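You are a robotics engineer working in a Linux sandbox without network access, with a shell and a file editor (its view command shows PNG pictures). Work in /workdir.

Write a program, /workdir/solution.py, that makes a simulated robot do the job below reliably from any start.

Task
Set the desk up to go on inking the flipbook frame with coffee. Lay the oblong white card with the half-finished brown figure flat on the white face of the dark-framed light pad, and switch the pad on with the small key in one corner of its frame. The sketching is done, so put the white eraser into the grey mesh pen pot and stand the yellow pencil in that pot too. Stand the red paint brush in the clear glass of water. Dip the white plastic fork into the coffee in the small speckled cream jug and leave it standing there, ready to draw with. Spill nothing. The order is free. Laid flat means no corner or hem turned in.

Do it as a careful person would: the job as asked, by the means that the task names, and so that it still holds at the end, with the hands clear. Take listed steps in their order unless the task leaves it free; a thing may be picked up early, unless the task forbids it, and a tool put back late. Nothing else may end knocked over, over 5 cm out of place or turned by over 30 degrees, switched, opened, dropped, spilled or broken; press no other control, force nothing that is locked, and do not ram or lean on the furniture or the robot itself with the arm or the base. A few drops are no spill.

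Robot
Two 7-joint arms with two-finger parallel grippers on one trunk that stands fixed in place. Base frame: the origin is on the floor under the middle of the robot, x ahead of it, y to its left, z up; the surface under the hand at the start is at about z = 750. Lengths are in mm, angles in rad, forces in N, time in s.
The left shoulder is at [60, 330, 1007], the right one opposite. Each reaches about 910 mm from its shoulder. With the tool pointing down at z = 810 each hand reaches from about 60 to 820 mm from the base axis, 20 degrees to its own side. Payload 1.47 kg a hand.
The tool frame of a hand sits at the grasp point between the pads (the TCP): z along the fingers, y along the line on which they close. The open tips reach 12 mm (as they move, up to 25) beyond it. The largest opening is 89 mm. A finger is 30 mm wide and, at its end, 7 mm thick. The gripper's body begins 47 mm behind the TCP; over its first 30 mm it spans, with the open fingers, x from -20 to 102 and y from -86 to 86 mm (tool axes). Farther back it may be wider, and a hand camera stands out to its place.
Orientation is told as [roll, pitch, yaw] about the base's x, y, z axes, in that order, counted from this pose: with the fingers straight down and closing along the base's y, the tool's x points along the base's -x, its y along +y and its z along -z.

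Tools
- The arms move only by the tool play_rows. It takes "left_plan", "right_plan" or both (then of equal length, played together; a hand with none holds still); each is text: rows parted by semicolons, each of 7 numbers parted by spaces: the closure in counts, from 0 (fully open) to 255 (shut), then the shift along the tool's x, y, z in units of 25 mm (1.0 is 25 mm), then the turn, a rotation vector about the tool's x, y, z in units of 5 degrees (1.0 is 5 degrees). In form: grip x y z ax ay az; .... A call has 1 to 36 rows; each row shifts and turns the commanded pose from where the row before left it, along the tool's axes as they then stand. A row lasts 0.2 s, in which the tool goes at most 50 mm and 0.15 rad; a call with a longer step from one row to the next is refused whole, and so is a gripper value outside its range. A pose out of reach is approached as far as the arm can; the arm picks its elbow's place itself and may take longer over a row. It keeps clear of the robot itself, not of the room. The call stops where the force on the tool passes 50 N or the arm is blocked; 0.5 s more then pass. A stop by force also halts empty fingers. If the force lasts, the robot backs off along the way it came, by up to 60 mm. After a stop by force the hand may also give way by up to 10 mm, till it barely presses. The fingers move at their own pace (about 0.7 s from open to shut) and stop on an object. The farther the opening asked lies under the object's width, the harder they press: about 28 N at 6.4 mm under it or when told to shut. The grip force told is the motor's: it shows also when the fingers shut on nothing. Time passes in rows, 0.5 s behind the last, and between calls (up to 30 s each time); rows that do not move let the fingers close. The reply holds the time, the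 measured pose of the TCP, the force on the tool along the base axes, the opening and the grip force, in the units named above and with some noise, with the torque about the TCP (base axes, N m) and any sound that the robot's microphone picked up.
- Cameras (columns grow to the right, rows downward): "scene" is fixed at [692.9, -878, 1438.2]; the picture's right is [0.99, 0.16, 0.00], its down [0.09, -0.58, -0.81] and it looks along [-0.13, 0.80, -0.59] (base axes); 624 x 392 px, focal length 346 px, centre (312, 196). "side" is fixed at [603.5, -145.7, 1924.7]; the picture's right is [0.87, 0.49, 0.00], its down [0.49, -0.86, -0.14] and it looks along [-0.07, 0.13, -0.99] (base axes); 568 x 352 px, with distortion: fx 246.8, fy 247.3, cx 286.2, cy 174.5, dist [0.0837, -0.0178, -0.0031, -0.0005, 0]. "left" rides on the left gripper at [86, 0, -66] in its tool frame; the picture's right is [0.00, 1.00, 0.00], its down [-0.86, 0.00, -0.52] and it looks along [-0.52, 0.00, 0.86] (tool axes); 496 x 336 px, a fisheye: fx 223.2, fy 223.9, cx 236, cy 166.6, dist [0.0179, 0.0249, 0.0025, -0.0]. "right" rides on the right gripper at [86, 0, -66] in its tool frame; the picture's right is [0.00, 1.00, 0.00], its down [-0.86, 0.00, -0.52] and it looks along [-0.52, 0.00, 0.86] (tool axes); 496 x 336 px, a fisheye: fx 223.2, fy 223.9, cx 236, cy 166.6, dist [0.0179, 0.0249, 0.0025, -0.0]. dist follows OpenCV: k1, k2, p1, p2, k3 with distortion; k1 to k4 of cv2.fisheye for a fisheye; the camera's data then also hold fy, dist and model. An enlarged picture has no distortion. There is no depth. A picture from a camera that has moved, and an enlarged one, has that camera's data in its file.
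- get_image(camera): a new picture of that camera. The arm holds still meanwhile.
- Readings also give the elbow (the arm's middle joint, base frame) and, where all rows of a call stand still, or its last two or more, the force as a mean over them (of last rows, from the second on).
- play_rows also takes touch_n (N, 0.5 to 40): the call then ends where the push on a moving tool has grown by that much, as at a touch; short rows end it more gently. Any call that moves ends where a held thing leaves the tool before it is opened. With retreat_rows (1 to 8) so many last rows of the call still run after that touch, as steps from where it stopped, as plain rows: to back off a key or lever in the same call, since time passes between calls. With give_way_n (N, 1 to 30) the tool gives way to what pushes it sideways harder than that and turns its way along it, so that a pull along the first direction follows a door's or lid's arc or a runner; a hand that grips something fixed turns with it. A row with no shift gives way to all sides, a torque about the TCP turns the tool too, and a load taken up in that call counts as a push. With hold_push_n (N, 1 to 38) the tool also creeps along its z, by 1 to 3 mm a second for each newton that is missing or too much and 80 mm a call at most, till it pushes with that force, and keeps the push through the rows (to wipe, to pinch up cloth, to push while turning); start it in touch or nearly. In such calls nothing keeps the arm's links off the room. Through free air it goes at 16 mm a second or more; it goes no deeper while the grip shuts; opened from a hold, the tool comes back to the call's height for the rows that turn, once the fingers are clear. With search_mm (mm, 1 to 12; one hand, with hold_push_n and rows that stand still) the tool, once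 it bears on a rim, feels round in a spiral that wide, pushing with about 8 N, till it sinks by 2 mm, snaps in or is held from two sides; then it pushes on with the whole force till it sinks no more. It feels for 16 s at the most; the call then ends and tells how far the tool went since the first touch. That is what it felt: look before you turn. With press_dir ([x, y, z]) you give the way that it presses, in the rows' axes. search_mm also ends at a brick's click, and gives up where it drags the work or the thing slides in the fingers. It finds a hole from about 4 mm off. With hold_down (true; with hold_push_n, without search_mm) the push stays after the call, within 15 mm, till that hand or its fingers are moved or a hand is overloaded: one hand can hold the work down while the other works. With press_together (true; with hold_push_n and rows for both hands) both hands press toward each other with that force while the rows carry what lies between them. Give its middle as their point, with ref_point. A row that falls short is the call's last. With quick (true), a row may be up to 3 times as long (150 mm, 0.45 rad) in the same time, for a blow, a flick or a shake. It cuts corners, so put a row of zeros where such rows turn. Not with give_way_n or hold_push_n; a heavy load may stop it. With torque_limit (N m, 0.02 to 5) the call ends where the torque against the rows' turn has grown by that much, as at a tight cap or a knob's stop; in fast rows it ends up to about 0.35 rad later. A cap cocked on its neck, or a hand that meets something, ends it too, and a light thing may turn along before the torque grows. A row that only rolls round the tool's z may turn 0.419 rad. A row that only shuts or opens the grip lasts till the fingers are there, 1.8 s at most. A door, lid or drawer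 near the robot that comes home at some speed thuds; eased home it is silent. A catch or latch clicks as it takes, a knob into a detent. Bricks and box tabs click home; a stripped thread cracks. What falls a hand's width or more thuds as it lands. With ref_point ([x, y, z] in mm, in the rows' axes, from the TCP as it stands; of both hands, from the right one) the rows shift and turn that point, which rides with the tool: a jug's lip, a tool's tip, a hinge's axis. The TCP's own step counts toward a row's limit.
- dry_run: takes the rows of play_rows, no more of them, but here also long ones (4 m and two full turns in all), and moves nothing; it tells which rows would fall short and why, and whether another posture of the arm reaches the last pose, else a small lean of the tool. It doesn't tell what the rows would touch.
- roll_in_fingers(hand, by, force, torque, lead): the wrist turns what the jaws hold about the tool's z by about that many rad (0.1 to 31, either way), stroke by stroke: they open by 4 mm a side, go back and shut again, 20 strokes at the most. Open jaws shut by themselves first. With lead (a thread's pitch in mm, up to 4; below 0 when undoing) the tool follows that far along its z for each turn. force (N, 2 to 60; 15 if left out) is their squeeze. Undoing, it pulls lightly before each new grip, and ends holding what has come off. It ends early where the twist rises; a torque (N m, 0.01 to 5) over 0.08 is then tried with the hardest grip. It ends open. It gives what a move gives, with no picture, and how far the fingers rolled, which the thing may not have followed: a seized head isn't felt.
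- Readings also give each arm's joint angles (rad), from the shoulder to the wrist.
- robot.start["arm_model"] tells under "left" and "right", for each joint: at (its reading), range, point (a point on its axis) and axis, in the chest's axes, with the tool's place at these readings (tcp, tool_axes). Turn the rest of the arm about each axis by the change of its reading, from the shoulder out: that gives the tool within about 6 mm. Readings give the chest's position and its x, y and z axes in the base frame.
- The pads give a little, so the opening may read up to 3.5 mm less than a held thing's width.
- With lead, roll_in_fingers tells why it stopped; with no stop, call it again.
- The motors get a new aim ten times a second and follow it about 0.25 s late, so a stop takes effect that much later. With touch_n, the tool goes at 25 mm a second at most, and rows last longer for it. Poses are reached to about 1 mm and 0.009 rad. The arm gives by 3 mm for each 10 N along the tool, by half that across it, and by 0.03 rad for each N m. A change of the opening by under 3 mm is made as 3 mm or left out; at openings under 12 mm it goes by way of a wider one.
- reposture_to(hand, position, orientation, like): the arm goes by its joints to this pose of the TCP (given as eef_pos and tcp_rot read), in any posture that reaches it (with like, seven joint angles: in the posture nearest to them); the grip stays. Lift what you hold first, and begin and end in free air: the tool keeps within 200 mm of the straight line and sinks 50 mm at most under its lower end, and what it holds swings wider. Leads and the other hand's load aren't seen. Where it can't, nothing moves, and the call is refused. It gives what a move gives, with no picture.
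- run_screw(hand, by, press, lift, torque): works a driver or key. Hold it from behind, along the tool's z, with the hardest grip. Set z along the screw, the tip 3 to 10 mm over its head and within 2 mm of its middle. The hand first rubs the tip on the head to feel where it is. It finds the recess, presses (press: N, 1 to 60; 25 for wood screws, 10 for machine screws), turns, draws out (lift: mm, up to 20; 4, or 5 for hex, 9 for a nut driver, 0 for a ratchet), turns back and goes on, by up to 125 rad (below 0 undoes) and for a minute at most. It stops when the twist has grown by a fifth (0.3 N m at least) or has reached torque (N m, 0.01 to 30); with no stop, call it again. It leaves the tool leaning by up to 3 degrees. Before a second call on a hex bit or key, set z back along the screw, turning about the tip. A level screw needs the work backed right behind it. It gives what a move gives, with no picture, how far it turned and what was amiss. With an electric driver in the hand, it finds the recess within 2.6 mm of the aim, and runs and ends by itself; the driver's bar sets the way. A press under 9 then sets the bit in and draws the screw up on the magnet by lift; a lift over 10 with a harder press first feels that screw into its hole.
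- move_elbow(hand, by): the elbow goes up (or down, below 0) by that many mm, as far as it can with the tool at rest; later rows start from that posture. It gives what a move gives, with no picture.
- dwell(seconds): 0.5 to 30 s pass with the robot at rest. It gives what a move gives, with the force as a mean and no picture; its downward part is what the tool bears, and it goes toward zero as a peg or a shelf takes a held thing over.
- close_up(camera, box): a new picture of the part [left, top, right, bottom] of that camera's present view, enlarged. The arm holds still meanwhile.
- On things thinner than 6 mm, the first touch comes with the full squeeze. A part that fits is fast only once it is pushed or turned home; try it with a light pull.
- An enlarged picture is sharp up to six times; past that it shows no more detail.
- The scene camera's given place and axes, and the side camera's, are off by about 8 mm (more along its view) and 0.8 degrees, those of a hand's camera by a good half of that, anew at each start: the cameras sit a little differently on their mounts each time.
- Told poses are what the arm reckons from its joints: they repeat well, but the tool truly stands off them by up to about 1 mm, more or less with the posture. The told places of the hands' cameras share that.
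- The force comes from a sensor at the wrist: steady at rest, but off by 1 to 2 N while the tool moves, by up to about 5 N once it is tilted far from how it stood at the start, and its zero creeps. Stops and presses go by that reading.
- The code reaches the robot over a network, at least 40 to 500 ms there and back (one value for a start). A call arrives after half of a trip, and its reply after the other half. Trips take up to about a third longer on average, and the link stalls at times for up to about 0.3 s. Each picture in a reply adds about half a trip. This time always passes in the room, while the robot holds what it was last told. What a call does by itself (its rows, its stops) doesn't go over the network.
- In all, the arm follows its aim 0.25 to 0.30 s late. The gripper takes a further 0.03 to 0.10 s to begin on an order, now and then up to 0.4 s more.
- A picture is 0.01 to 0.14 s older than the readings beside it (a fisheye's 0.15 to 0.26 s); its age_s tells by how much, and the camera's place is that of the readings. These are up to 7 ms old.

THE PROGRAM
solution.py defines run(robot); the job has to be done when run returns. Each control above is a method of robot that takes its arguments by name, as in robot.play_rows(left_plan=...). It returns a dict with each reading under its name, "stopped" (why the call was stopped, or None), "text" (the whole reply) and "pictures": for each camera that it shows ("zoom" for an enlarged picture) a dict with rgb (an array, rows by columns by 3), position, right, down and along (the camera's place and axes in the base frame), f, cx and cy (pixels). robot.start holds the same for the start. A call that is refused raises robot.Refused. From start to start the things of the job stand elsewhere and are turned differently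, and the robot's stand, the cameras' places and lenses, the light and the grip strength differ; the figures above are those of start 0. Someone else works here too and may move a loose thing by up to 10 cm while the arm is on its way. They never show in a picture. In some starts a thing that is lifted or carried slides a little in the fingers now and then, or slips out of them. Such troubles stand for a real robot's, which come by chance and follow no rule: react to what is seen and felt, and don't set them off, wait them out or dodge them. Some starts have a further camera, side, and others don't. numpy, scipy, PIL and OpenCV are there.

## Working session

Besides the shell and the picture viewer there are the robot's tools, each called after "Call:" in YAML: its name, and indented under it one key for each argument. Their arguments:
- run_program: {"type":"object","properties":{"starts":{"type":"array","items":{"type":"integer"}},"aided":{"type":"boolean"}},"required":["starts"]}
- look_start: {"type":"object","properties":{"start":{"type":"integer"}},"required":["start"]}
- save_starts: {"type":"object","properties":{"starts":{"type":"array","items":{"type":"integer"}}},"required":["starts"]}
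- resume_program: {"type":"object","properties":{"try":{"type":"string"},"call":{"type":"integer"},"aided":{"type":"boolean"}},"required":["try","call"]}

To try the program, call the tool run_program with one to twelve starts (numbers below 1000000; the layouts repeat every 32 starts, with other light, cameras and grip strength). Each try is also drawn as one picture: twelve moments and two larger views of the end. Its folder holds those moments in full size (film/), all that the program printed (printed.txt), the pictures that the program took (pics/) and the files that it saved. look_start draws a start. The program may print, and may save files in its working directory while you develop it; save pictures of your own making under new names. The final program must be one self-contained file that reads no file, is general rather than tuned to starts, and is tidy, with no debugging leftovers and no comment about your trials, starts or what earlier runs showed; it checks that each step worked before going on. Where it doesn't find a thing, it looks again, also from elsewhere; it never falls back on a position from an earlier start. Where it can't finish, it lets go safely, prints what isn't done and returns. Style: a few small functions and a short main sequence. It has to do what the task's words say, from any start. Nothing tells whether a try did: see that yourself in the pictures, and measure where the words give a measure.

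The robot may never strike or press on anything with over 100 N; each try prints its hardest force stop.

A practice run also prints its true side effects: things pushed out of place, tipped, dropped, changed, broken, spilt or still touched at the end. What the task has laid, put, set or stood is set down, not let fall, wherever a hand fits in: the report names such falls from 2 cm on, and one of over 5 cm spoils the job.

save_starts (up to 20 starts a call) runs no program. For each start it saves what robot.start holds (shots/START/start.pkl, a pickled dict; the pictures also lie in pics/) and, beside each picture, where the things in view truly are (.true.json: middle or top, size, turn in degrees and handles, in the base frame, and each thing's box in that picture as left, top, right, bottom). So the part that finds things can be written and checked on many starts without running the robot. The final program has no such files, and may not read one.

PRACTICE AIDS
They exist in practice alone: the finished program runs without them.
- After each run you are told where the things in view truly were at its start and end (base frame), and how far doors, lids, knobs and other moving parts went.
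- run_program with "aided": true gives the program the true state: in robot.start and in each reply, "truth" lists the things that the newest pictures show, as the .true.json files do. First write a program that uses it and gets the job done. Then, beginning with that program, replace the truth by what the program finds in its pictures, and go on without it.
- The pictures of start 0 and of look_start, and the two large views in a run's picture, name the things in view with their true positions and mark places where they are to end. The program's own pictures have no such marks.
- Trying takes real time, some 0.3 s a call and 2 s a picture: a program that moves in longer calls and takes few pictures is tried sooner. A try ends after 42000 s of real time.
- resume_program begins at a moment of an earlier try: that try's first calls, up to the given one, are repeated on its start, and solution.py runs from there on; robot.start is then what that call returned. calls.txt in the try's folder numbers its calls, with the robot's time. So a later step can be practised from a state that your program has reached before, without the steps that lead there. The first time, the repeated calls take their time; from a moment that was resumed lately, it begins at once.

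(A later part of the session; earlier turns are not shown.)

Call:
run_program:
  starts: [139,109,121,125,126,162]

```text
start 139: the program ran to its end; ended at 516 s after 285 calls; force stops 0; side effects: none; picture: runs/044_start139/film.png
truly, at the start (base frame, mm): half-inked card middle [710.0, -72.0, 750.0], its own corners [[660.0, 3.0, 750.0], [664.0, -149.0, 750.0], [760.0, -147.0, 750.0], [757.0, 6.0, 750.0]], 100% lying open; light pad face top [775.0, 170.0, 759.0], turned -90.0 degrees; eraser middle [634.0, -114.0, 755.0], turned -71.0 degrees; pen pot middle [695.0, 359.0, 799.0], turned -46.0 degrees; pencil middle [600.0, -18.0, 754.0], turned 10.0 degrees; paint brush middle [796.0, -412.0, 753.0], turned -157.0 degrees; rinsing glass middle [726.0, -278.0, 796.0], turned -2.0 degrees; stained plastic fork middle [582.0, -366.0, 756.0], turned -86.0 degrees; small coffee jug middle [841.0, -149.0, 790.0], turned -143.0 degrees
truly, at the end (base frame, mm): half-inked card middle [777.0, 167.0, 759.0], its own corners [[730.0, 243.0, 759.0], [728.0, 91.0, 759.0], [825.0, 90.0, 759.0], [826.0, 242.0, 759.0]], 100% lying open; light pad face top [775.0, 170.0, 759.0], turned -90.0 degrees; light pad power key middle [853.0, 67.0, 759.0], slid to -0.0 (shut 0.0, open 2.0); eraser middle [697.0, 368.0, 759.0], turned -85.0 degrees; pen pot middle [695.0, 359.0, 799.0], turned -45.0 degrees; pencil middle [694.0, 343.0, 826.0], turned -74.0 degrees; paint brush middle [738.0, -301.0, 834.0], turned -61.0 degrees; rinsing glass middle [726.0, -278.0, 796.0], turned -2.0 degrees; stained plastic fork middle [576.0, -257.0, 756.0], turned -126.0 degrees; small coffee jug middle [841.0, -149.0, 790.0], turned -143.0 degrees
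truly, parts that move: lens flap turns from 0 (shut) to 150 (open) degrees: 0 at the start, 0 to 0 on the way, 0 at the end; shutter button slides from 0 (shut) to 3 (open) mm: -0 at the start, -0 to -0 on the way, -0 at the end; camera power dial turns from 0 (shut) to 60 (open) degrees: 0 at the start, 0 to 0 on the way, 0 at the end; camera carriage slides from -160 (shut) to 40 (open) mm: -0.1 at the start, -0.1 to -0.1 on the way, -0.1 at the end; light pad power key slides from 0 (shut) to 2 (open) mm: -0 at the start, -0 to 1 on the way, -0 at the end; key lamp switch turns from -8 (shut) to 8 (open) degrees: 8 at the start, 8 to 8 on the way, 8 at the end; green clip tab turns from 0 (shut) to 32 (open) degrees: -0 at the start, -0 to -0 on the way, -0 at the end; fill lamp switch turns from -8 (shut) to 8 (open) degrees: 8 at the start, 8 to 8 on the way, 8 at the end
Setback: stopped in row 22 (left hand): the held thing left the tool; the commanded pose is now the measured one

start 109: the program ran to its end; ended at 544 s after 317 calls; force stops 0; side effects: none; picture: runs/044_start109/film.png
truly, at the start (base frame, mm): half-inked card middle [610.0, -20.0, 750.0], its own corners [[562.0, 56.0, 750.0], [562.0, -96.0, 750.0], [658.0, -96.0, 750.0], [658.0, 56.0, 750.0]], 100% lying open; light pad face top [675.0, 220.0, 759.0], turned -90.0 degrees; eraser middle [512.0, -121.0, 755.0], turned -37.0 degrees; pen pot middle [541.0, 42.0, 799.0], turned -101.0 degrees; pencil middle [363.0, 50.0, 754.0], turned 101.0 degrees; paint brush middle [680.0, -465.0, 753.0], turned 119.0 degrees; rinsing glass middle [361.0, -202.0, 796.0], turned 106.0 degrees; stained plastic fork middle [735.0, -24.0, 756.0], turned 67.0 degrees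; small coffee jug middle [606.0, -285.0, 790.0], turned 34.0 degrees
truly, at the end (base frame, mm): half-inked card middle [677.0, 217.0, 759.0], its own corners [[629.0, 293.0, 759.0], [629.0, 141.0, 759.0], [726.0, 141.0, 759.0], [725.0, 294.0, 759.0]], 100% lying open; light pad face top [675.0, 220.0, 759.0], turned -90.0 degrees; light pad power key middle [753.0, 117.0, 759.0], slid to -0.0 (shut 0.0, open 2.0); eraser middle [507.0, 49.0, 759.0], turned -33.0 degrees; pen pot middle [515.0, 44.0, 799.0], turned -101.0 degrees; pencil middle [503.0, 56.0, 826.0], turned 108.0 degrees; paint brush middle [366.0, -176.0, 834.0], turned 88.0 degrees; rinsing glass middle [361.0, -202.0, 796.0], turned 106.0 degrees; stained plastic fork middle [594.0, -274.0, 822.0], turned 90.0 degrees; small coffee jug middle [606.0, -285.0, 790.0], turned 34.0 degrees
truly, parts that move: lens flap turns from 0 (shut) to 150 (open) degrees: 0 at the start, 0 to 0 on the way, 0 at the end; shutter button slides from 0 (shut) to 3 (open) mm: -0 at the start, -0 to -0 on the way, -0 at the end; camera power dial turns from 0 (shut) to 60 (open) degrees: 0 at the start, 0 to 0 on the way, 0 at the end; camera carriage slides from -160 (shut) to 40 (open) mm: -0.1 at the start, -0.1 to -0.1 on the way, -0.1 at the end; light pad power key slides from 0 (shut) to 2 (open) mm: -0 at the start, -0 to 1 on the way, -0 at the end; key lamp switch turns from -8 (shut) to 8 (open) degrees: 8 at the start, 8 to 8 on the way, 8 at the end; green clip tab turns from 0 (shut) to 32 (open) degrees: -0 at the start, -0 to -0 on the way, -0 at the end; dial turns from 0 (shut) to 355 (open) degrees: 0 at the start, 0 to 0 on the way, 0 at the end

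start 121: the program ran to its end; ended at 640 s after 330 calls; force stops 0; side effects: none; picture: runs/044_start121/film.png
truly, at the start (base frame, mm): half-inked card middle [660.0, 30.0, 750.0], its own corners [[611.0, 106.0, 750.0], [612.0, -46.0, 750.0], [708.0, -46.0, 750.0], [708.0, 106.0, 750.0]], 100% lying open; light pad face top [725.0, 270.0, 759.0], turned -90.0 degrees; eraser middle [462.0, -118.0, 755.0], turned -150.0 degrees; pen pot middle [543.0, 239.0, 799.0], turned -32.0 degrees; pencil middle [455.0, 19.0, 754.0], turned 78.0 degrees; paint brush middle [669.0, -372.0, 753.0], turned -36.0 degrees; rinsing glass middle [512.0, -515.0, 796.0], turned 3.0 degrees; stained plastic fork middle [714.0, 39.0, 756.0], turned -20.0 degrees; small coffee jug middle [777.0, -124.0, 790.0], turned 63.0 degrees; light pad middle [725.0, 270.0, 754.0], turned -90.0 degrees
truly, at the end (base frame, mm): half-inked card middle [728.0, 270.0, 759.0], its own corners [[688.0, 351.0, 759.0], [672.0, 200.0, 759.0], [768.0, 190.0, 759.0], [784.0, 341.0, 759.0]], 100% lying open; light pad face top [725.0, 270.0, 759.0], turned -90.0 degrees; light pad power key middle [803.0, 167.0, 759.0], slid to -0.0 (shut 0.0, open 2.0); eraser middle [534.0, 234.0, 771.0], turned -149.0 degrees; pen pot middle [543.0, 239.0, 799.0], turned -32.0 degrees; pencil middle [547.0, 222.0, 828.0], turned 91.0 degrees; paint brush middle [511.0, -541.0, 835.0], turned -90.0 degrees; rinsing glass middle [512.0, -515.0, 796.0], turned 3.0 degrees; stained plastic fork middle [785.0, -148.0, 822.0], turned -35.0 degrees; small coffee jug middle [777.0, -124.0, 790.0], turned 63.0 degrees
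truly, parts that move: light pad power key slides from 0 (shut) to 2 (open) mm: -0 at the start, -0 to 1 on the way, -0 at the end; lens flap turns from 0 (shut) to 150 (open) degrees: 0 at the start, 0 to 0 on the way, 0 at the end; shutter button slides from 0 (shut) to 3 (open) mm: -0 at the start, -0 to -0 on the way, -0 at the end; camera power dial turns from 0 (shut) to 60 (open) degrees: 0 at the start, 0 to 0 on the way, 0 at the end; camera carriage slides from -160 (shut) to 40 (open) mm: -0.1 at the start, -0.1 to -0.1 on the way, -0.1 at the end; key lamp switch turns from -8 (shut) to 8 (open) degrees: 8 at the start, 8 to 8 on the way, 8 at the end; green clip tab turns from 0 (shut) to 32 (open) degrees: -0 at the start, -0 to -0 on the way, -0 at the end; desk fan speed dial turns from 0 (shut) to 120 (open) degrees: 0 at the start, 0 to 0 on the way, 0 at the end

start 125: the program ran to its end; ended at 609 s after 365 calls; force stops 0; side effects: none; picture: runs/044_start125/film.png
truly, at the start (base frame, mm): half-inked card middle [660.0, 30.0, 750.0], its own corners [[612.0, 106.0, 750.0], [612.0, -46.0, 750.0], [708.0, -46.0, 750.0], [708.0, 106.0, 750.0]], 100% lying open; light pad face top [725.0, 270.0, 759.0], turned -90.0 degrees; eraser middle [356.0, -4.0, 755.0], turned -27.0 degrees; pen pot middle [590.0, 123.0, 799.0], turned 176.0 degrees; pencil middle [434.0, 201.0, 754.0], turned -19.0 degrees; paint brush middle [727.0, -292.0, 753.0], turned 24.0 degrees; rinsing glass middle [445.0, -451.0, 796.0], turned 109.0 degrees; stained plastic fork middle [768.0, 80.0, 756.0], turned 55.0 degrees; small coffee jug middle [771.0, -38.0, 790.0], turned 1.0 degrees
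truly, at the end (base frame, mm): half-inked card middle [726.0, 269.0, 759.0], its own corners [[678.0, 346.0, 759.0], [677.0, 194.0, 759.0], [773.0, 193.0, 759.0], [775.0, 345.0, 759.0]], 100% lying open; light pad face top [725.0, 270.0, 759.0], turned -90.0 degrees; light pad power key middle [803.0, 167.0, 759.0], slid to -0.0 (shut 0.0, open 2.0); eraser middle [572.0, 134.0, 759.0], turned 8.0 degrees; pen pot middle [582.0, 135.0, 799.0], turned 174.0 degrees; pencil middle [576.0, 152.0, 828.0], turned -64.0 degrees; paint brush middle [449.0, -425.0, 834.0], turned 88.0 degrees; rinsing glass middle [445.0, -451.0, 796.0], turned 109.0 degrees; stained plastic fork middle [771.0, -28.0, 822.0], turned 30.0 degrees; small coffee jug middle [770.0, -38.0, 790.0], turned 1.0 degrees
truly, parts that move: lens flap turns from 0 (shut) to 150 (open) degrees: 0 at the start, 0 to 0 on the way, 0 at the end; shutter button slides from 0 (shut) to 3 (open) mm: -0 at the start, -0 to -0 on the way, -0 at the end; camera carriage slides from -160 (shut) to 40 (open) mm: -0.1 at the start, -0.1 to -0.1 on the way, -0.1 at the end; light pad power key slides from 0 (shut) to 2 (open) mm: -0 at the start, -0 to 1 on the way, -0 at the end; green clip tab turns from 0 (shut) to 32 (open) degrees: -0 at the start, -0 to -0 on the way, -0 at the end; key lamp switch turns from -8 (shut) to 8 (open) degrees: 8 at the start, 8 to 8 on the way, 8 at the end; dial turns from 0 (shut) to 355 (open) degrees: 0 at the start, 0 to 0 on the way, 0 at the end; desk fan speed dial turns from 0 (shut) to 120 (open) degrees: 0 at the start, 0 to 0 on the way, 0 at the end

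start 126: the program ran to its end; ended at 701 s after 469 calls; force stops 0; side effects: none; picture: runs/044_start126/film.png
truly, at the start (base frame, mm): half-inked card middle [660.0, 30.0, 750.0], its own corners [[612.0, 106.0, 750.0], [612.0, -46.0, 750.0], [708.0, -46.0, 750.0], [708.0, 106.0, 750.0]], 100% lying open; light pad face top [725.0, 270.0, 759.0], turned -90.0 degrees; eraser middle [492.0, 45.0, 755.0], turned -36.0 degrees; pen pot middle [563.0, 315.0, 799.0], turned 84.0 degrees; pencil middle [779.0, -28.0, 754.0], turned -50.0 degrees; paint brush middle [727.0, -400.0, 753.0], turned 49.0 degrees; rinsing glass middle [523.0, -397.0, 796.0], turned -100.0 degrees; stained plastic fork middle [789.0, -201.0, 756.0], turned -42.0 degrees; small coffee jug middle [662.0, -190.0, 790.0], turned -119.0 degrees; light pad middle [725.0, 270.0, 754.0], turned -90.0 degrees
truly, at the end (base frame, mm): half-inked card middle [724.0, 269.0, 766.0], its own corners [[676.0, 344.0, 776.0], [676.0, 192.0, 765.0], [773.0, 193.0, 759.0], [772.0, 345.0, 764.0]], 100% lying open; light pad face top [725.0, 270.0, 759.0], turned -90.0 degrees; light pad power key middle [803.0, 167.0, 759.0], slid to -0.0 (shut 0.0, open 2.0); eraser middle [688.0, 298.0, 764.0], turned 55.0 degrees; pen pot middle [563.0, 315.0, 799.0], turned 84.0 degrees; pencil middle [565.0, 332.0, 827.0], turned -97.0 degrees; paint brush middle [528.0, -371.0, 834.0], turned 86.0 degrees; rinsing glass middle [523.0, -397.0, 796.0], turned -100.0 degrees; stained plastic fork middle [678.0, -194.0, 822.0], turned -60.0 degrees; small coffee jug middle [662.0, -190.0, 790.0], turned -119.0 degrees
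truly, parts that move: lens flap turns from 0 (shut) to 150 (open) degrees: 0 at the start, 0 to 0 on the way, 0 at the end; shutter button slides from 0 (shut) to 3 (open) mm: -0 at the start, -0 to -0 on the way, -0 at the end; camera power dial turns from 0 (shut) to 60 (open) degrees: 0 at the start, 0 to 0 on the way, 0 at the end; camera carriage slides from -160 (shut) to 40 (open) mm: -0.1 at the start, -0.1 to -0.1 on the way, -0.1 at the end; light pad power key slides from 0 (shut) to 2 (open) mm: -0 at the start, -0 to 1 on the way, -0 at the end; key lamp switch turns from -8 (shut) to 8 (open) degrees: 8 at the start, 8 to 8 on the way, 8 at the end; green clip tab turns from 0 (shut) to 32 (open) degrees: -0 at the start, -0 to -0 on the way, -0 at the end; desk fan speed dial turns from 0 (shut) to 120 (open) degrees: 0 at the start, 0 to 0 on the way, 0 at the end
Setback: stopped in row 19 (left hand): the held thing left the tool; the commanded pose is now the measured one
Not done: putting the eraser into the pen pot (the eraser was not found).

start 162: the program ran to its end; ended at 549 s after 335 calls; force stops 0; side effects: none; picture: runs/044_start162/film.png
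truly, at the start (base frame, mm): half-inked card middle [660.0, -70.0, 750.0], its own corners [[611.0, 5.0, 750.0], [613.0, -147.0, 750.0], [709.0, -146.0, 750.0], [708.0, 6.0, 750.0]], 100% lying open; light pad face top [725.0, 170.0, 759.0], turned -90.0 degrees; eraser middle [569.0, 30.0, 755.0], turned 21.0 degrees; pen pot middle [505.0, 118.0, 799.0], turned -152.0 degrees; pencil middle [570.0, -93.0, 754.0], turned -149.0 degrees; paint brush middle [617.0, -552.0, 753.0], turned -134.0 degrees; rinsing glass middle [409.0, -506.0, 796.0], turned -50.0 degrees; stained plastic fork middle [848.0, -272.0, 756.0], turned -1.0 degrees; small coffee jug middle [680.0, -410.0, 790.0], turned -98.0 degrees
truly, at the end (base frame, mm): half-inked card middle [725.0, 169.0, 759.0], its own corners [[677.0, 246.0, 759.0], [677.0, 93.0, 759.0], [773.0, 93.0, 759.0], [774.0, 245.0, 759.0]], 100% lying open; light pad face top [725.0, 170.0, 759.0], turned -90.0 degrees; light pad power key middle [803.0, 67.0, 759.0], slid to -0.0 (shut 0.0, open 2.0); eraser middle [503.0, 109.0, 759.0], turned 91.0 degrees; pen pot middle [503.0, 118.0, 799.0], turned -152.0 degrees; pencil middle [502.0, 101.0, 826.0], turned -121.0 degrees; paint brush middle [407.0, -532.0, 835.0], turned -89.0 degrees; rinsing glass middle [409.0, -506.0, 796.0], turned -50.0 degrees; stained plastic fork middle [683.0, -414.0, 822.0], turned -90.0 degrees; small coffee jug middle [680.0, -410.0, 790.0], turned -98.0 degrees
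truly, parts that move: lens flap turns from 0 (shut) to 150 (open) degrees: 0 at the start, 0 to 0 on the way, 0 at the end; shutter button slides from 0 (shut) to 3 (open) mm: -0 at the start, -0 to -0 on the way, -0 at the end; camera power dial turns from 0 (shut) to 60 (open) degrees: 0 at the start, 0 to 0 on the way, 0 at the end; camera carriage slides from -160 (shut) to 40 (open) mm: -0.1 at the start, -0.1 to -0.1 on the way, -0.1 at the end; key lamp switch turns from -8 (shut) to 8 (open) degrees: 8 at the start, 8 to 8 on the way, 8 at the end; light pad power key slides from 0 (shut) to 2 (open) mm: -0 at the start, -0 to 1 on the way, -0 at the end; green clip tab turns from 0 (shut) to 32 (open) degrees: -0 at the start, -0 to -0 on the way, -0 at the end; desk fan speed dial turns from 0 (shut) to 120 (open) degrees: 0 at the start, 0 to 0 on the way, 0 at the end
Setback: the eraser is not in the fingers
```

```bash
cd /workdir && ls && ls runs 2>/dev/null | tail -20; wc -l src/*.py; cat dev/build.sh
```

```text
data
dev
old
pics
runs
shots
solution.py
src
start0
view
040_start87
041_start88
041_start89
041_start90
041_start91
041_start92
041_start93
042_start107
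042_start110
042_start128
042_start130
042_start94
042_start95
043_start107
044_start109
044_start121
044_start125
044_start126
044_start139
044_start162
  239 src/10_base.py
   51 src/15_things.py
  137 src/20_view.py
  181 src/30_find.py
  210 src/40_arm.py
  186 src/50_desk.py
  341 src/60_tools.py
  177 src/70_card.py
   42 src/90_main.py
 1564 total
#!/bin/bash
cd /workdir
case $1 in
 log) cat src/*.py dev/log.py > solution.py;;
 final) cat src/*.py > solution.py;;
esac
python -c "import solution" && wc -l solution.py; rm -rf __pycache__
```

```bash
cd /workdir && cat src/10_base.py src/15_things.py src/20_view.py
```

```text
"""Set the desk up for inking: card on the lit pad, tools into their pots.

Lengths are in mm and angles in rad; poses are 4 x 4 matrices in the base frame.
"""
from contextlib import suppress
from dataclasses import dataclass
from functools import cached_property, lru_cache
from itertools import dropwhile, product

import cv2
import numpy as np
from scipy import ndimage
from scipy.optimize import least_squares
from scipy.sparse.csgraph import dijkstra
from scipy.spatial.distance import cdist
from scipy.spatial.transform import Rotation

DEG = np.pi / 180
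UP = np.array([0.0, 0.0, 1.0])
DESK_Z = 750.0


class Failed(Exception):
    """A step did not work out; it may be tried again after a new look."""


class NotFound(Failed):
    """A thing was looked for all over the desk, in vain."""


# ---------------------------------------------------------------- geometry

def heading(yaw):
    return np.array([np.cos(yaw), np.sin(yaw), 0.0])


def bearing(vector):
    return np.arctan2(vector[1], vector[0])


def wrap(angle):
    return (angle + np.pi) % (2 * np.pi) - np.pi


def on_desk(xy, height=0.0):
    return np.array([xy[0], xy[1], DESK_Z + height])


def turn(axis, angle):
    """Rotation matrices about the coordinate axis 0, 1 or 2."""
    angle = np.asarray(angle, float)
    j, k = (axis + 1) % 3, (axis + 2) % 3
    matrix = np.zeros(angle.shape + (3, 3))
    matrix[..., axis, axis] = 1
    matrix[..., j, j] = matrix[..., k, k] = np.cos(angle)
    matrix[..., k, j], matrix[..., j, k] = np.sin(angle), -np.sin(angle)
    return matrix


def axes_from(z, x):
    """Right-handed axes with the given z, and x as near to the given one as may be."""
    z = z / np.linalg.norm(z)
    y = np.cross(z, x)
    y /= np.linalg.norm(y)
    return np.stack([np.cross(y, z), y, z], axis=1)


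def leaning(yaw, tilt):
    """Tool axes with the fingers tilted from straight down toward a heading, x on that side."""
    ahead = heading(yaw)
    return axes_from(ahead * np.sin(tilt) - UP * np.cos(tilt), ahead * np.cos(tilt) + UP * np.sin(tilt))


def edgewise(yaw, tilt, flip):
    """Tool axes leaning toward a heading with one finger above the other."""
    return leaning(yaw, tilt) @ turn(2, flip * np.pi / 2)


def pose_of(axes, place, point=(0, 0, 0)):
    """The pose with these axes that has its own `point` at `place`."""
    pose = np.eye(4)
    pose[:3, :3] = axes
    pose[:3, 3] = place - axes @ point
    return pose


def flat_pose(place, yaw):
    return pose_of(turn(2, yaw), on_desk(place))


def shifted(pose, shift):
    return pose_of(pose[:3, :3], pose[:3, 3] + shift)


def spun(pose, angle):
    return pose_of(pose[:3, :3] @ turn(2, angle), pose[:3, 3])


def apply(pose, points):
    return np.asarray(points) @ pose[:3, :3].T + pose[:3, 3]


def steps_between(start, end, step, angle_step=0.12):
    """Evenly spaced poses that lead from start (left out) to end."""
    shift = end[:3, 3] - start[:3, 3]
    spin = Rotation.from_matrix(start[:3, :3].T @ end[:3, :3]).as_rotvec()
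    count = int(max(np.linalg.norm(shift) / step, np.linalg.norm(spin) / angle_step)) + 1
    shares = np.arange(1, count + 1)[:, None] / count
    axes = start[:3, :3] @ Rotation.from_rotvec(spin * shares).as_matrix()
    return list(map(pose_of, axes, start[:3, 3] + shift * shares))


def filled_in(way, step, angle_step=0.12):
    return list(way[:1]) + [pose for a, b in zip(way, way[1:]) for pose in steps_between(a, b, step, angle_step)]


# ---------------------------------------------------------------- arm model

SHOULDER = {"left": np.array([60.0, 330.0, 1007.0]), "right": np.array([60.0, -330.0, 1007.0])}
JOINT_SIGN = {"left": np.array([-1, 1, -1, 1, -1, 1, -1]), "right": np.ones(7)}
JOINT_LOW = np.array([-3.054, -2.024, -3.054, -0.052, -3.054, -1.658, -3.054])
JOINT_HIGH = np.array([3.054, 2.059, 3.054, 3.159, 3.054, 3.106, 3.054])
PARKED = np.array([-0.6, -0.6, 0, 2.2, 0, 1.3, 0])  # folded up beside the robot
UPPER_ARM = np.array([52.5, 0.0, 293.0])
FOREARM = np.array([-77.5, 0.0, 342.5])
WRIST_TO_TCP = np.array([-76.0, 0.0, 246.8])
ELBOW_STRAIGHT = 0.39984
FULL_OPENING = 89.0
FINGER_REACH = 25.0
FINGER_HALF_WIDTH = 15.0
SPREAD_OPENING, SPREAD_REACH = 61.0, 21.5
CAMERA_IN_TOOL = pose_of(axes_from(np.array([-0.517, 0, 0.856]), [0, 1, 0]), np.array([86.0, 0, -66.0]))
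STAND_FRONT, STAND_SIDE = 170.0, 460.0
ROBOT_POSTS = ((60, 330, 70, 0, 1070), (60, -330, 70, 0, 1070), (-100, 0, 45, 0, 2000))  # x, y, radius, foot, top
HEADROOM = ([300, 320, 530, 560], [1520, 1330, 1330, 1220])  # the height under the lamps, by depth into the desk


def outward(point):
    """The level direction from the nearer shoulder to a point."""
    return heading(bearing(point - SHOULDER["left" if point[1] > 0 else "right"]))


def forward(side, joints):
    """Elbow, start of the forearm's tube, wrist, TCP and tool axes for an array of postures."""
    q = np.moveaxis(joints * JOINT_SIGN[side], -1, 0)
    upper = turn(2, q[0]) @ turn(1, q[1]) @ turn(2, q[2])
    fore = upper @ turn(1, q[3])
    hand = fore @ turn(2, q[4]) @ turn(1, q[5])
    elbow = SHOULDER[side] + upper @ UPPER_ARM
    wrist = elbow + fore @ FOREARM
    return elbow, wrist - 290 * fore[..., 2], wrist, wrist + hand @ WRIST_TO_TCP, hand @ turn(2, q[6] + np.pi)


def inverse(side, pose):
    """The postures that reach a pose, solved in closed form for a sweep of the last joint."""
    q7 = np.linspace(-2.95, 2.95, 200)
    hand = pose[:3, :3] @ turn(2, -q7 - np.pi)
    span = pose[:3, 3] - hand @ WRIST_TO_TCP - SHOULDER[side]
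    a, b = np.linalg.norm(UPPER_ARM), np.linalg.norm(FOREARM)
    if np.linalg.norm(span, axis=1).min() > a + b:
        return np.zeros((0, 7))
    found = []
    with np.errstate(invalid="ignore"):
        q4 = ELBOW_STRAIGHT + np.arccos(((span ** 2).sum(1) - a * a - b * b) / (2 * a * b))
        along_fore = (turn(1, -q4) @ UPPER_ARM + FOREARM)[:, 2]
        x, y, z = np.einsum("nji,nj->in", hand, span)
        for wrist_flip, flip in product((1, -1), repeat=2):
            q6 = wrist_flip * np.arccos(along_fore / np.hypot(x, z)) - np.arctan2(x, z)
            q5 = np.pi - np.arctan2(y, x * np.cos(q6) + z * np.sin(q6))
            upper = hand @ turn(1, -q6) @ turn(2, -q5) @ turn(1, -q4)
            q1 = np.arctan2(flip * upper[:, 1, 2], flip * upper[:, 0, 2])
            q3 = np.arctan2(flip * upper[:, 2, 1], -flip * upper[:, 2, 0])
            found.append(np.stack([q1, flip * np.arccos(upper[:, 2, 2]), q3, q4, wrap(q5), wrap(q6), q7], 1))
    joints = np.concatenate(found) * JOINT_SIGN[side]
    inside = ((joints > JOINT_LOW + 0.1) & (joints < JOINT_HIGH - 0.1)).all(1)
    return joints[inside & (joints[:, 3] > ELBOW_STRAIGHT + 0.3)]


def strain(side, joints):
    """How awkward postures are: near a joint's end, stretched out, twisted, or low at elbow or wrist."""
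    margin = np.minimum(joints - JOINT_LOW, JOINT_HIGH - joints)
    elbow, _, wrist = (point - SHOULDER[side] for point in forward(side, joints)[:3])
    sideways = np.cross(UP, wrist)
    swivel = np.arctan2((elbow * sideways).sum(1) * np.linalg.norm(wrist, axis=1),
                        (elbow * np.cross(wrist, sideways)).sum(1))
    return (3 * np.maximum(0.35 - margin, 0).sum(1) + 3 * np.maximum(ELBOW_STRAIGHT + 0.6 - joints[:, 3], 0)
            + swivel ** 2 + np.maximum(np.abs(joints[:, 2]) - 1.5, 0) + np.maximum(-50 - wrist[:, 2], 0) / 50)


def hand_balls(opening):
    """Balls (x, y, z, radius) in the tool frame that cover the hand, but for its fingertips."""
    finger, link = opening / 2 + 5, 40 + 0.42 * opening
    pairs = [(0, finger, 0, 14), (0, finger, -22, 14), (0, link, -48, 13), (0, 26, -75, 30), (0, 20, -120, 38)]
    single = [(-36, 0, -78, 18), (-36, 0, -105, 18), (88, 0, -70, 24), (58, 0, -98, 16),
              (0, 0, -160, 48), (0, 0, -205, 48), (0, 0, -247, 52)]
    return np.array(pairs + [(x, -y, z, r) for x, y, z, r in pairs] + single, float)


def arm_balls(side, joints, tool_balls):
    """Centres (posture, ball, xyz) and radii of balls that cover the arm and the given tool balls."""
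    elbow, tube, wrist, tcp, axes = forward(side, joints)
    links = [(elbow + SHOULDER[side]) / 2, elbow] + [tube + s * (wrist - tube) for s in np.linspace(0, 1, 5)]
    tool = tcp[:, None] + tool_balls[:, :3] @ axes.transpose(0, 2, 1)
    return (np.concatenate([np.stack(links, 1), tool], 1),
            np.concatenate([[75, 80, 62, 62, 70, 82, 88], tool_balls[:, 3]]))


def gap_to_posts(points, posts):
    x, y, z = np.moveaxis(points, -1, 0)
    gap = np.inf
    for post_x, post_y, radius, foot, top in posts:
        beside, above = np.hypot(x - post_x, y - post_y) - radius, np.maximum(z - top, foot - z)
        gap = np.minimum(gap, np.hypot(np.maximum(beside, 0), np.maximum(above, 0))
                         + np.minimum(np.maximum(beside, above), 0))
    return gap


def clearance(side, joints, tool_balls, edge, posts, other_joints=PARKED):
    """The least gap, for each posture, to the desk, the lamps, upright posts and the other arm."""
    centres, radii = arm_balls(side, joints, tool_balls)
    x, _, z = np.moveaxis(centres, -1, 0)
    gap = np.minimum(z - DESK_Z + 12, np.interp(x + radii - edge, *HEADROOM) - z + 20)
    gap = np.minimum(gap, gap_to_posts(centres, ROBOT_POSTS + posts))
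    gap[:, 0] = np.inf  # the upper arm joins its own post
    others, sizes = arm_balls("right" if side == "left" else "left", other_joints[None], hand_balls(FULL_OPENING))
    apart = cdist(centres.reshape(-1, 3), others[0]) - sizes - 25
    return (np.minimum(gap, apart.min(1).reshape(gap.shape)) - radii).min(1)


@lru_cache(maxsize=4000)
def free_postures(side, pose_numbers, opening, edge, posts):
    """The postures that reach a pose and touch nothing, and what each costs."""
    joints = inverse(side, np.reshape(pose_numbers, (4, 4)))
    cost = strain(side, joints)
    joints, cost = joints[cost < 4], cost[cost < 4]
    room = clearance(side, joints, hand_balls(opening), edge, posts)
    return joints[room > 5], (cost + np.maximum(22 - room, 0) / 10)[room > 5]


# ---------------------------------------------------------------- the things of the job

@dataclass(frozen=True)
class Thing:
    """A thing's own frame lies on the desk under its middle, with x toward its tip."""
    name: str
    length: float
    width: float
    height: float
    grip_at: float = 0.0  # along x
    grip_width: float = 0.0
    either_end: bool = False
    mouth: float = 0.0  # a vessel's inner radius
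    floor: float = 0.0

    @cached_property
    def outline(self):
        square = np.array([(x, y, 0) for x, y in product(np.linspace(-1, 1, 9), repeat=2) if 1 in (abs(x), abs(y))])
        if self.mouth:
            return square / np.linalg.norm(square, axis=1, keepdims=True) * self.width / 2
        return square * [self.length / 2, self.width / 2, 0]

    def shift_between(self, first, second):
        points = np.zeros((1, 3)) if self.mouth else self.outline
        return np.linalg.norm(apply(first, points) - apply(second, points), axis=1).max()

    def distance_to(self, points):
        """How far points, given in the thing's frame, lie outside its footprint."""
        if self.mouth:
            return np.hypot(points[..., 0], points[..., 1]) - self.length / 2
        beyond = np.abs(points[..., :2]) - [self.length / 2, self.width / 2]
        return np.linalg.norm(np.maximum(beyond, 0), axis=-1) + np.minimum(beyond.max(-1), 0)


ERASER = Thing("eraser", 50, 20, 11, grip_at=-14, grip_width=20, either_end=True)
PENCIL = Thing("pencil", 175, 7.5, 7, grip_at=-54, grip_width=7.5, either_end=True)
BRUSH = Thing("brush", 185, 7, 7, grip_at=-44, grip_width=6.5)
FORK = Thing("fork", 152, 22, 12, grip_at=-48, grip_width=11)
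POT = Thing("pen pot", 80, 80, 98, mouth=37, floor=4)
GLASS = Thing("glass", 79, 79, 92, mouth=36, floor=12)
JUG = Thing("jug", 120, 60, 80, mouth=22, floor=6)
CARD = Thing("card", 152, 96, 0.4, either_end=True)
PAD = Thing("light pad", 236, 170, 9, either_end=True)
FACE = Thing("face of the pad", 200, 136, 9)
NAPKIN = Thing("napkin", 130, 130, 1)
VESSELS = (POT, GLASS, JUG)
THINGS = (PAD, CARD, NAPKIN, *VESSELS, ERASER, PENCIL, FORK, BRUSH)
HOME = {ERASER: POT, PENCIL: POT, FORK: JUG, BRUSH: GLASS}
KEY_ON_PAD = np.array([102.0, 78.0, 10.0])


# ---------------------------------------------------------------- pictures

WORKSPACE = (120, -850), (1100, 640)


class Grid:
    """A raster over the desk: x grows along each row, y from row to row."""

    def __init__(self, low, high, cell):
        self.low, self.cell = np.array(low[:2], float), cell
        self.x, self.y = np.meshgrid(np.arange(low[0], high[0], cell), np.arange(low[1], high[1], cell))

    @classmethod
    def around(cls, centre, reach, cell):
        return cls(centre[:2] - reach, centre[:2] + reach, cell)

    def distance(self, pose):
        return np.hypot(self.x - pose[0, 3], self.y - pose[1, 3])

    def points(self, height):
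        return np.stack([self.x, self.y, np.full(self.x.shape, DESK_Z + height)], -1)


class View:
    """A picture from a hand camera, with the camera's pose and colour cast corrected."""

    def __init__(self, picture, arm):
        self.picture, self.arm, self.opening = picture, arm, float(arm.read("grip_width"))
        axes = np.stack([picture[name] for name in ("right", "down", "along")], 1)
        self.told_pose = pose_of(axes, np.array(picture["position"]))

    @property
    def rgb(self):
        return np.minimum(self.picture["rgb"] * self.arm.camera_gain, 255).astype(np.float32)

    @property
    def pose(self):
        return self.told_pose @ self.arm.camera_error

    def pixels(self, points):
        """Pixel places of points in the base frame; those outside the lens's field lie off the picture."""
        lens = self.picture
        local = apply(np.linalg.inv(self.pose), points)
        off_axis = np.linalg.norm(local[..., :2], axis=-1) + 1e-9
        angle = np.arctan2(off_axis, local[..., 2])
        if lens.get("model") == "fisheye":
            radius = angle * np.polyval([*lens["dist"][::-1], 1], angle ** 2)
        else:
            radius = np.tan(angle)
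        radius = np.where(angle < 1.1, radius, 3.0)
        focal = np.array([lens["f"], lens.get("fy", lens["f"])])
        return local[..., :2] * (radius / off_axis)[..., None] * focal + [lens["cx"], lens["cy"]]

    def unblocked(self):
        """Mask of the pixels that the camera's own hand leaves free."""
        mask = np.ones(self.rgb.shape[:2], np.uint8)
        tool, half = self.told_pose @ np.linalg.inv(CAMERA_IN_TOOL), self.opening / 2
        reach = FINGER_REACH - 13 * (self.opening / FULL_OPENING) ** 3
        boxes = [((-18, 18), (half - 2, half + 13), (-35, reach + 3)),
                 ((-18, 18), (half - 10, half + 26), (-50, reach - 38)),
                 ((-18, 18), (half, half + 50), (-55, -38)), ((0, 27), (0, 62), (-55, -44))]
        for box, side in product(boxes, (1, -1)):
            corners = np.array(list(product(*(np.linspace(*span, 6) for span in box)))) * [1, side, 1]
            cv2.fillConvexPoly(mask, cv2.convexHull(self.pixels(apply(tool, corners)).astype(np.int32)), 0)
        return mask

    def sample(self, points):
        """Colours seen at a raster of points, and the mask of the points that are in sight."""
        where = self.pixels(points).astype(np.float32)
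        colours = cv2.remap(self.rgb, where, None, cv2.INTER_LINEAR, borderMode=cv2.BORDER_REPLICATE)
        return colours, cv2.remap(self.unblocked(), where, None, cv2.INTER_NEAREST) > 0

    def overlooks(self, points):
        """Whether most of some points are in sight, from well above."""
        ray = self.pose[:3, 3] - points.mean(0)
        return self.sample(points[None])[1].mean() > 0.7 and ray[2] > 0.55 * np.linalg.norm(ray)


def white_balance(views):
    """Gains for red, green and blue with which one camera's views show the paper on the desk white."""
    points = Grid(*WORKSPACE, 4.0).points(0)
    colours = np.concatenate([colours[seen] for colours, seen in (view.sample(points) for view in views)])
    weakest, strongest = colours.min(1), colours.max(1)
    paper = colours[(weakest > 120) & (strongest < 250) & (weakest > 0.78 * strongest)]
    gain = views[0].arm.camera_gain / np.median(paper / paper.mean(1, keepdims=True), axis=0)
    return gain / gain.min()


def matched_corners(first, second, grid):
    """Pairs of places on the desk's plane: the same corner as two views see it."""
    images, usable = [], True
    for view in (first, second):
        colours, seen = view.sample(grid.points(0))
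        grey = colours.mean(2)
        dark, bright = np.percentile(grey[seen], [25, 97])
        images.append((255 * np.clip((grey - dark) / (0.8 * (bright - dark)), 0, 1)).astype(np.uint8))
        near = np.linalg.norm(grid.points(0) - view.pose[:3, 3], axis=2) < 680
        usable = usable & near & ndimage.minimum_filter(seen, 25)
    here = cv2.goodFeaturesToTrack(images[0], 60, 0.1, 12, mask=usable.astype(np.uint8), blockSize=7)
    if here is None:
        return []
    there, found, misfit = cv2.calcOpticalFlowPyrLK(*images, here, None, winSize=(21, 21), maxLevel=2)
    good = (found[:, 0] > 0) & (misfit[:, 0] < 14)
    return [[on_desk(grid.low + grid.cell * cell) for cell in pair] for pair in np.hstack([here, there])[good]]


def mount_error(views):
    """How a hand camera sits off its told pose: the offset that makes its views of the desk agree."""
    poses, rays, grid = [], [], Grid(*WORKSPACE, 1.5)
    for first, second in product(views, repeat=2):
        if first is not second:
            for pair in matched_corners(first, second, grid):
                poses.append([first.told_pose, second.told_pose])
                rays.append([apply(np.linalg.inv(view.pose), place) for view, place in zip((first, second), pair)])
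    if len(rays) < 30:
        return views[0].arm.camera_error
    poses, rays = np.array(poses), np.array(rays)

    def offset(values):
        return pose_of(Rotation.from_rotvec(values[3:] * 0.3 * DEG).as_matrix(), values[:3] * 3)

    def misfit(values, on_plane):
        cameras = poses @ offset(values)
        slope = np.einsum("pvij,pvj->pvi", cameras[..., :3, :3], rays)
        slope = slope[..., :2] / slope[..., 2:]
        hits = cameras[..., :2, 3] + slope * (DESK_Z - cameras[..., 2:3, 3])
        apart, parallax = hits[:, 0] - hits[:, 1], slope[:, 0] - slope[:, 1]
        parallax /= np.linalg.norm(parallax, axis=1, keepdims=True)
        across = apart[:, 0] * parallax[:, 1] - apart[:, 1] * parallax[:, 0]
        return np.concatenate([across, on_plane * (apart * parallax).sum(1), np.tile(values / 5, 25)])

    values = np.zeros(6)
    for on_plane, scale in ((0.2, 3.0), (1.0, 0.7)):
        values = least_squares(misfit, values, args=(on_plane,), loss="cauchy", f_scale=scale).x
    return offset(values)
```

```bash
cd /workdir && cat src/30_find.py
```

```text
# ---------------------------------------------------------------- finding things
# In this part a place on the desk is a complex number, x + iy.

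def path(*corners, count=48):
    """Evenly spaced points along straight lines through the corners."""
    run = np.concatenate([[0], np.cumsum(np.abs(np.diff(corners)))])
    return np.interp(np.linspace(0, run[-1], count + 1), run, np.array(corners, complex))


def mirrored(*corners):
    return path(*corners, *np.conj(corners[::-1]), corners[0], count=72)


def both_sides(height, *corners):
    """Cues for an outline whose left and right side must each show."""
    return [("edge", height, path(*side, count=36)) for side in (corners, np.conj(corners))]


def oblong(length, width):
    return mirrored(complex(-length, width) / 2, complex(length, width) / 2)


def circle(radius, count=40):
    return radius * np.exp(2j * np.pi * np.arange(count + 1) / count)


COLOURS = {  # ranges of brightness, of red over green and of green over blue (in per cent)
    "white": [(115, 256), (-12, 10), (-12, 7)],
    "grey": [(62, 190), (-14, 9), (-14, 6)],
    "dim": [(0, 140), (-40, 25), (-40, 25)],
    "dark": [(0, 90), (-40, 25), (-40, 25)],
    "cream": [(60, 256), (-3, 12), (5, 22)],
    "yellow": [(35, 256), (8, 35), (30, 100)],
    "red": [(15, 256), (22, 100), (-12, 14)],
}
JUG_RIM = mirrored(*circle(25.5)[1:14], -18 + 19j, -32 + 2j)
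APPEARANCE = {  # for each way to lie: what shows, at which height, along which line of the thing's own frame
    PAD: [[("white", 9, oblong(190, 126)), ("edge", 9, oblong(202, 136)), ("dim", 9, oblong(216, 160))]],
    CARD: [[("white", 0, oblong(135, 80)), ("edge", 0, oblong(151, 95)), ("ink", 0, path(-15j, 15j))]],
    NAPKIN: [[("white", 0, oblong(114, 114)), *[("edge", 0, path(65 - 65j, 65 + 65j) * 1j ** n) for n in range(4)]]],
    POT: [[("grey", 4, circle(28)), ("grey", 98, circle(38.5)), ("edge", 98, circle(40)), ("edge", 4, circle(40))]],
    GLASS: [[("dim", 10, circle(30)), ("dim", 92, circle(38)), ("edge", 92, circle(38.5)), ("edge", 10, circle(37))]],
    JUG: [[("cream", 79, np.append(0.92 * JUG_RIM, path(26, 52, count=24))),
           ("edge", 80, JUG_RIM), ("edge", 80, 0.85 * JUG_RIM), ("edge", 25, circle(30))]],
    ERASER: [[("plain", 11, oblong(38, 8)), *both_sides(11, -25, -25 + 10j, 25 + 10j, 25),
              ("edge", 11, path(25 - 8j, 25 + 8j))],
             [("plain", 20, path(-19, 19)), *both_sides(20, -25 + 6j, 25 + 6j),
              ("edge", 20, path(-25 - 4j, -25 + 4j)), ("edge", 20, path(25 - 4j, 25 + 4j))]],
    PENCIL: [[("yellow", 4, path(-87, 70)), ("edge", 4, mirrored(-87 + 4j, 69 + 4j)),
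              ("edge", 4, mirrored(70 + 3.5j, 84 + 1j))]],
    BRUSH: [[("red", 4, path(-93, 50)), ("edge", 4, mirrored(-93 + 2j, 10 + 4j, 49 + 3j)),
             ("not red", 4, path(56, 84)), ("edge", 4, mirrored(52 + 3j, 76 + 2.5j, 86 + 2j))]],
    FORK: [[("white", 5, path(-75, 40)), *both_sides(5, -76, -70 + 7.5j, 14 + 4.5j, 32 + 11j, 60 + 10.5j, 75 + 9j)]],
}
LEAST_LIKENESS = {PAD: 0.35, CARD: 0.3, NAPKIN: 0.35, POT: 0.15, GLASS: 0.08, JUG: 0.12,
                  ERASER: 0.35, PENCIL: 0.25, BRUSH: 0.25, FORK: 0.25}


def layers_of(colours, cell):
    """Maps that tell where each colour shows. Edges are complex: their strength, with twice their direction."""
    soft = cv2.GaussianBlur(colours, None, 0.8 / cell)
    red, green, blue = cv2.split(soft)
    scale = 100 / (cv2.max(cv2.max(red, green), blue) + 10)
    shades = cv2.merge([(red + green + blue) / 3, (red - green) * scale, (green - blue) * scale])
    layers = {name: cv2.inRange(shades, *np.array(ranges, float).T.copy()) / np.float32(255)
              for name, ranges in COLOURS.items()}
    slopes = [cv2.Sobel(channel, -1, 0, 1) - 1j * cv2.Sobel(channel, -1, 1, 0) for channel in cv2.split(np.sqrt(soft))]
    layers["edge"] = sum(slope ** 2 for slope in slopes) / (sum(np.abs(slope) ** 2 for slope in slopes) + 5)
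    layers["not red"] = 1 - cv2.dilate(layers["red"], None)
    layers["plain"] = layers["white"] * (1 - np.abs(layers["edge"]))
    warmth, patch = shades[..., 1] + shades[..., 2], (round(15 / cell),) * 2
    on_paper = cv2.blur(layers["white"], patch) > 0.6
    ink = np.clip((warmth - cv2.blur(warmth, patch) - 2) / 4, 0.25, 1) * on_paper
    layers["ink"] = cv2.dilate(ink, np.ones(patch))
    return layers


class Sight:
    """What some views show of a part of the desk, as plans at any height."""

    def __init__(self, views, grid):
        self.views, self.grid, self.plans = views, grid, {}

    def plan(self, height):
        """The views' layers, blended so that near cameras count most."""
        if height not in self.plans:
            points, sums, total = self.grid.points(height), {}, 1e-9
            for view in self.views:
                colours, seen = view.sample(points)
                weight = (seen * (400 / np.linalg.norm(points - view.pose[:3, 3], axis=2)) ** 8).astype(np.float32)
                total = total + weight
                for name, layer in {**layers_of(colours, self.grid.cell), "seen": 1}.items():
                    sums[name] = sums.get(name, 0) + weight * layer
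            self.plans[height] = {name: layer / total for name, layer in sums.items()}
        return self.plans[height]

    def values(self, name, height, places):
        layer = self.plan(height)[name]
        cells = ((places - complex(*self.grid.low)) / self.grid.cell).astype(np.complex64)[..., None].view(np.float32)
        found = cv2.remap(layer[..., None].view(np.float32), cells, None, cv2.INTER_LINEAR)
        return found.view(layer.dtype).reshape(places.shape)

    def likeness(self, cues, spots, yaw):
        """From 0 to 1: how well the cues fit at each of some spots. A part of each may be hidden."""
        score = 1
        for name, height, line in cues:
            line = (line * np.exp(1j * yaw)).astype(np.complex64)
            places, way = spots.astype(np.complex64)[:, None] + (line[1:] + line[:-1]) / 2, np.diff(line)
            values = self.values(name, height, places)
            fit = (values * way.conj() / way).real if name == "edge" else values
            score = score * np.maximum(fit.mean(1), 0) / np.maximum(self.values("seen", height, places).mean(1), 0.7)
        return score

    def best_fit(self, cues, spots, yaws):
        """(likeness, spot, yaw) of the best among all the spots and yaws."""
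        parts = np.array_split(spots, len(spots) // 5000 + 1)
        scores = np.array([np.concatenate([self.likeness(cues, part, yaw) for part in parts]) for yaw in yaws])
        yaw, spot = np.unravel_index(scores.argmax(), scores.shape)
        return scores.max(), spots[spot], yaws[yaw]

    def find(self, thing, region, base=0.0):
        """(likeness, pose) where a thing fits best with its middle in a region of the grid, lying `base` high."""
        best, stride = (0.0, None), round(3.5 / self.grid.cell)
        places, region = (self.grid.x + 1j * self.grid.y)[::stride, ::stride], region[::stride, ::stride]
        steps = np.arange(-3, 4)
        for cues, way_round in product(APPEARANCE[thing], (0, np.pi)):
            cues = [(name, height + base, line) for name, height, line in cues]
            tinted = cv2.dilate(self.plan(cues[0][1])[cues[0][0]], None)[::stride, ::stride] > 0.25
            spots = places[region & (tinted | (thing in VESSELS))]
            if not len(spots):
                continue
            yaw_step = np.pi if thing in (POT, GLASS) else 0.3 if thing is JUG else 9 / thing.length
            score, spot, yaw = self.best_fit(cues, spots, way_round + np.arange(0, np.pi, yaw_step))
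            for size in (2.0, 1.0, 0.4):
                nearby = spot + size * np.add.outer(steps, 1j * steps).ravel()
                score, spot, yaw = self.best_fit(cues, nearby, yaw + steps * size / thing.length)
            if score > best[0]:
                best = score, flat_pose((spot.real, spot.imag), yaw)
        return best

    def front_edge(self):
        """The x at which the floor gives way to the dark top of the desk."""
        darkness = self.plan(0)["dark"].mean(0)
        return float(self.grid.x[0, ndimage.gaussian_filter1d(darkness, 2, order=1).argmax()])


def brightness(view, place, line, height):
    """Grey values along a line in a thing's frame."""
    points = apply(place, np.stack([line.real, line.imag, np.full(line.shape, height)], -1))
    return view.sample(points[None])[0][0].mean(1)


def shows_pad_lit(view, pad, clicked):
    """Whether the face outshines the frame. An overexposed picture can't tell, so the key's click decides."""
    face = np.percentile(brightness(view, pad, oblong(190, 126), PAD.height), 40)
    frame = np.percentile(brightness(view, pad, oblong(218, 159), PAD.height), 30)
    return face > (min(4.6 * frame, 248) if clicked else 5.2 * frame)


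def under_eraser(view, centre):
    """The spots of the pot's floor that the eraser covers, from the pot's centre; none if it isn't in there."""
    spots = np.outer(np.sqrt(np.linspace(0, 1, 30)), circle(POT.mouth - 3)).ravel()
    floor = brightness(view, flat_pose(centre, 0), spots, 15)
    white = floor > 1.4 * np.percentile(floor, 40)
    return spots[white & (white.mean() > 0.05)]


def standing_stick(view, thing, centre):
    """Where a stick's top is, from its vessel's centre, if its colour runs from the floor up past the rim."""
    vessel, colour = HOME[thing], APPEARANCE[thing][0][0][0]
    lines = []
    for rim, foot in product(circle(1, 120), (0, *circle(0.4, 6), *circle(0.85, 16)[3:14])):
        low, high = (on_desk(centre[:2] + (spot.real, spot.imag), height) for spot, height in
                     ((rim * foot * vessel.mouth, vessel.floor), (rim * (vessel.mouth - 3), vessel.height)))
        rise = high - low
        lines.append(low + np.outer(np.linspace(0.35, 0.95, 30) * thing.length / np.linalg.norm(rise), rise))
    lines, tinted = np.array(lines), layers_of(view.rgb, 0.8)[colour]
    fits = cv2.remap(tinted, view.pixels(lines).astype(np.float32), None, cv2.INTER_LINEAR).mean(1) > 0.8
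    return lines[fits, -1].mean(0) - centre if fits.any() else None
```

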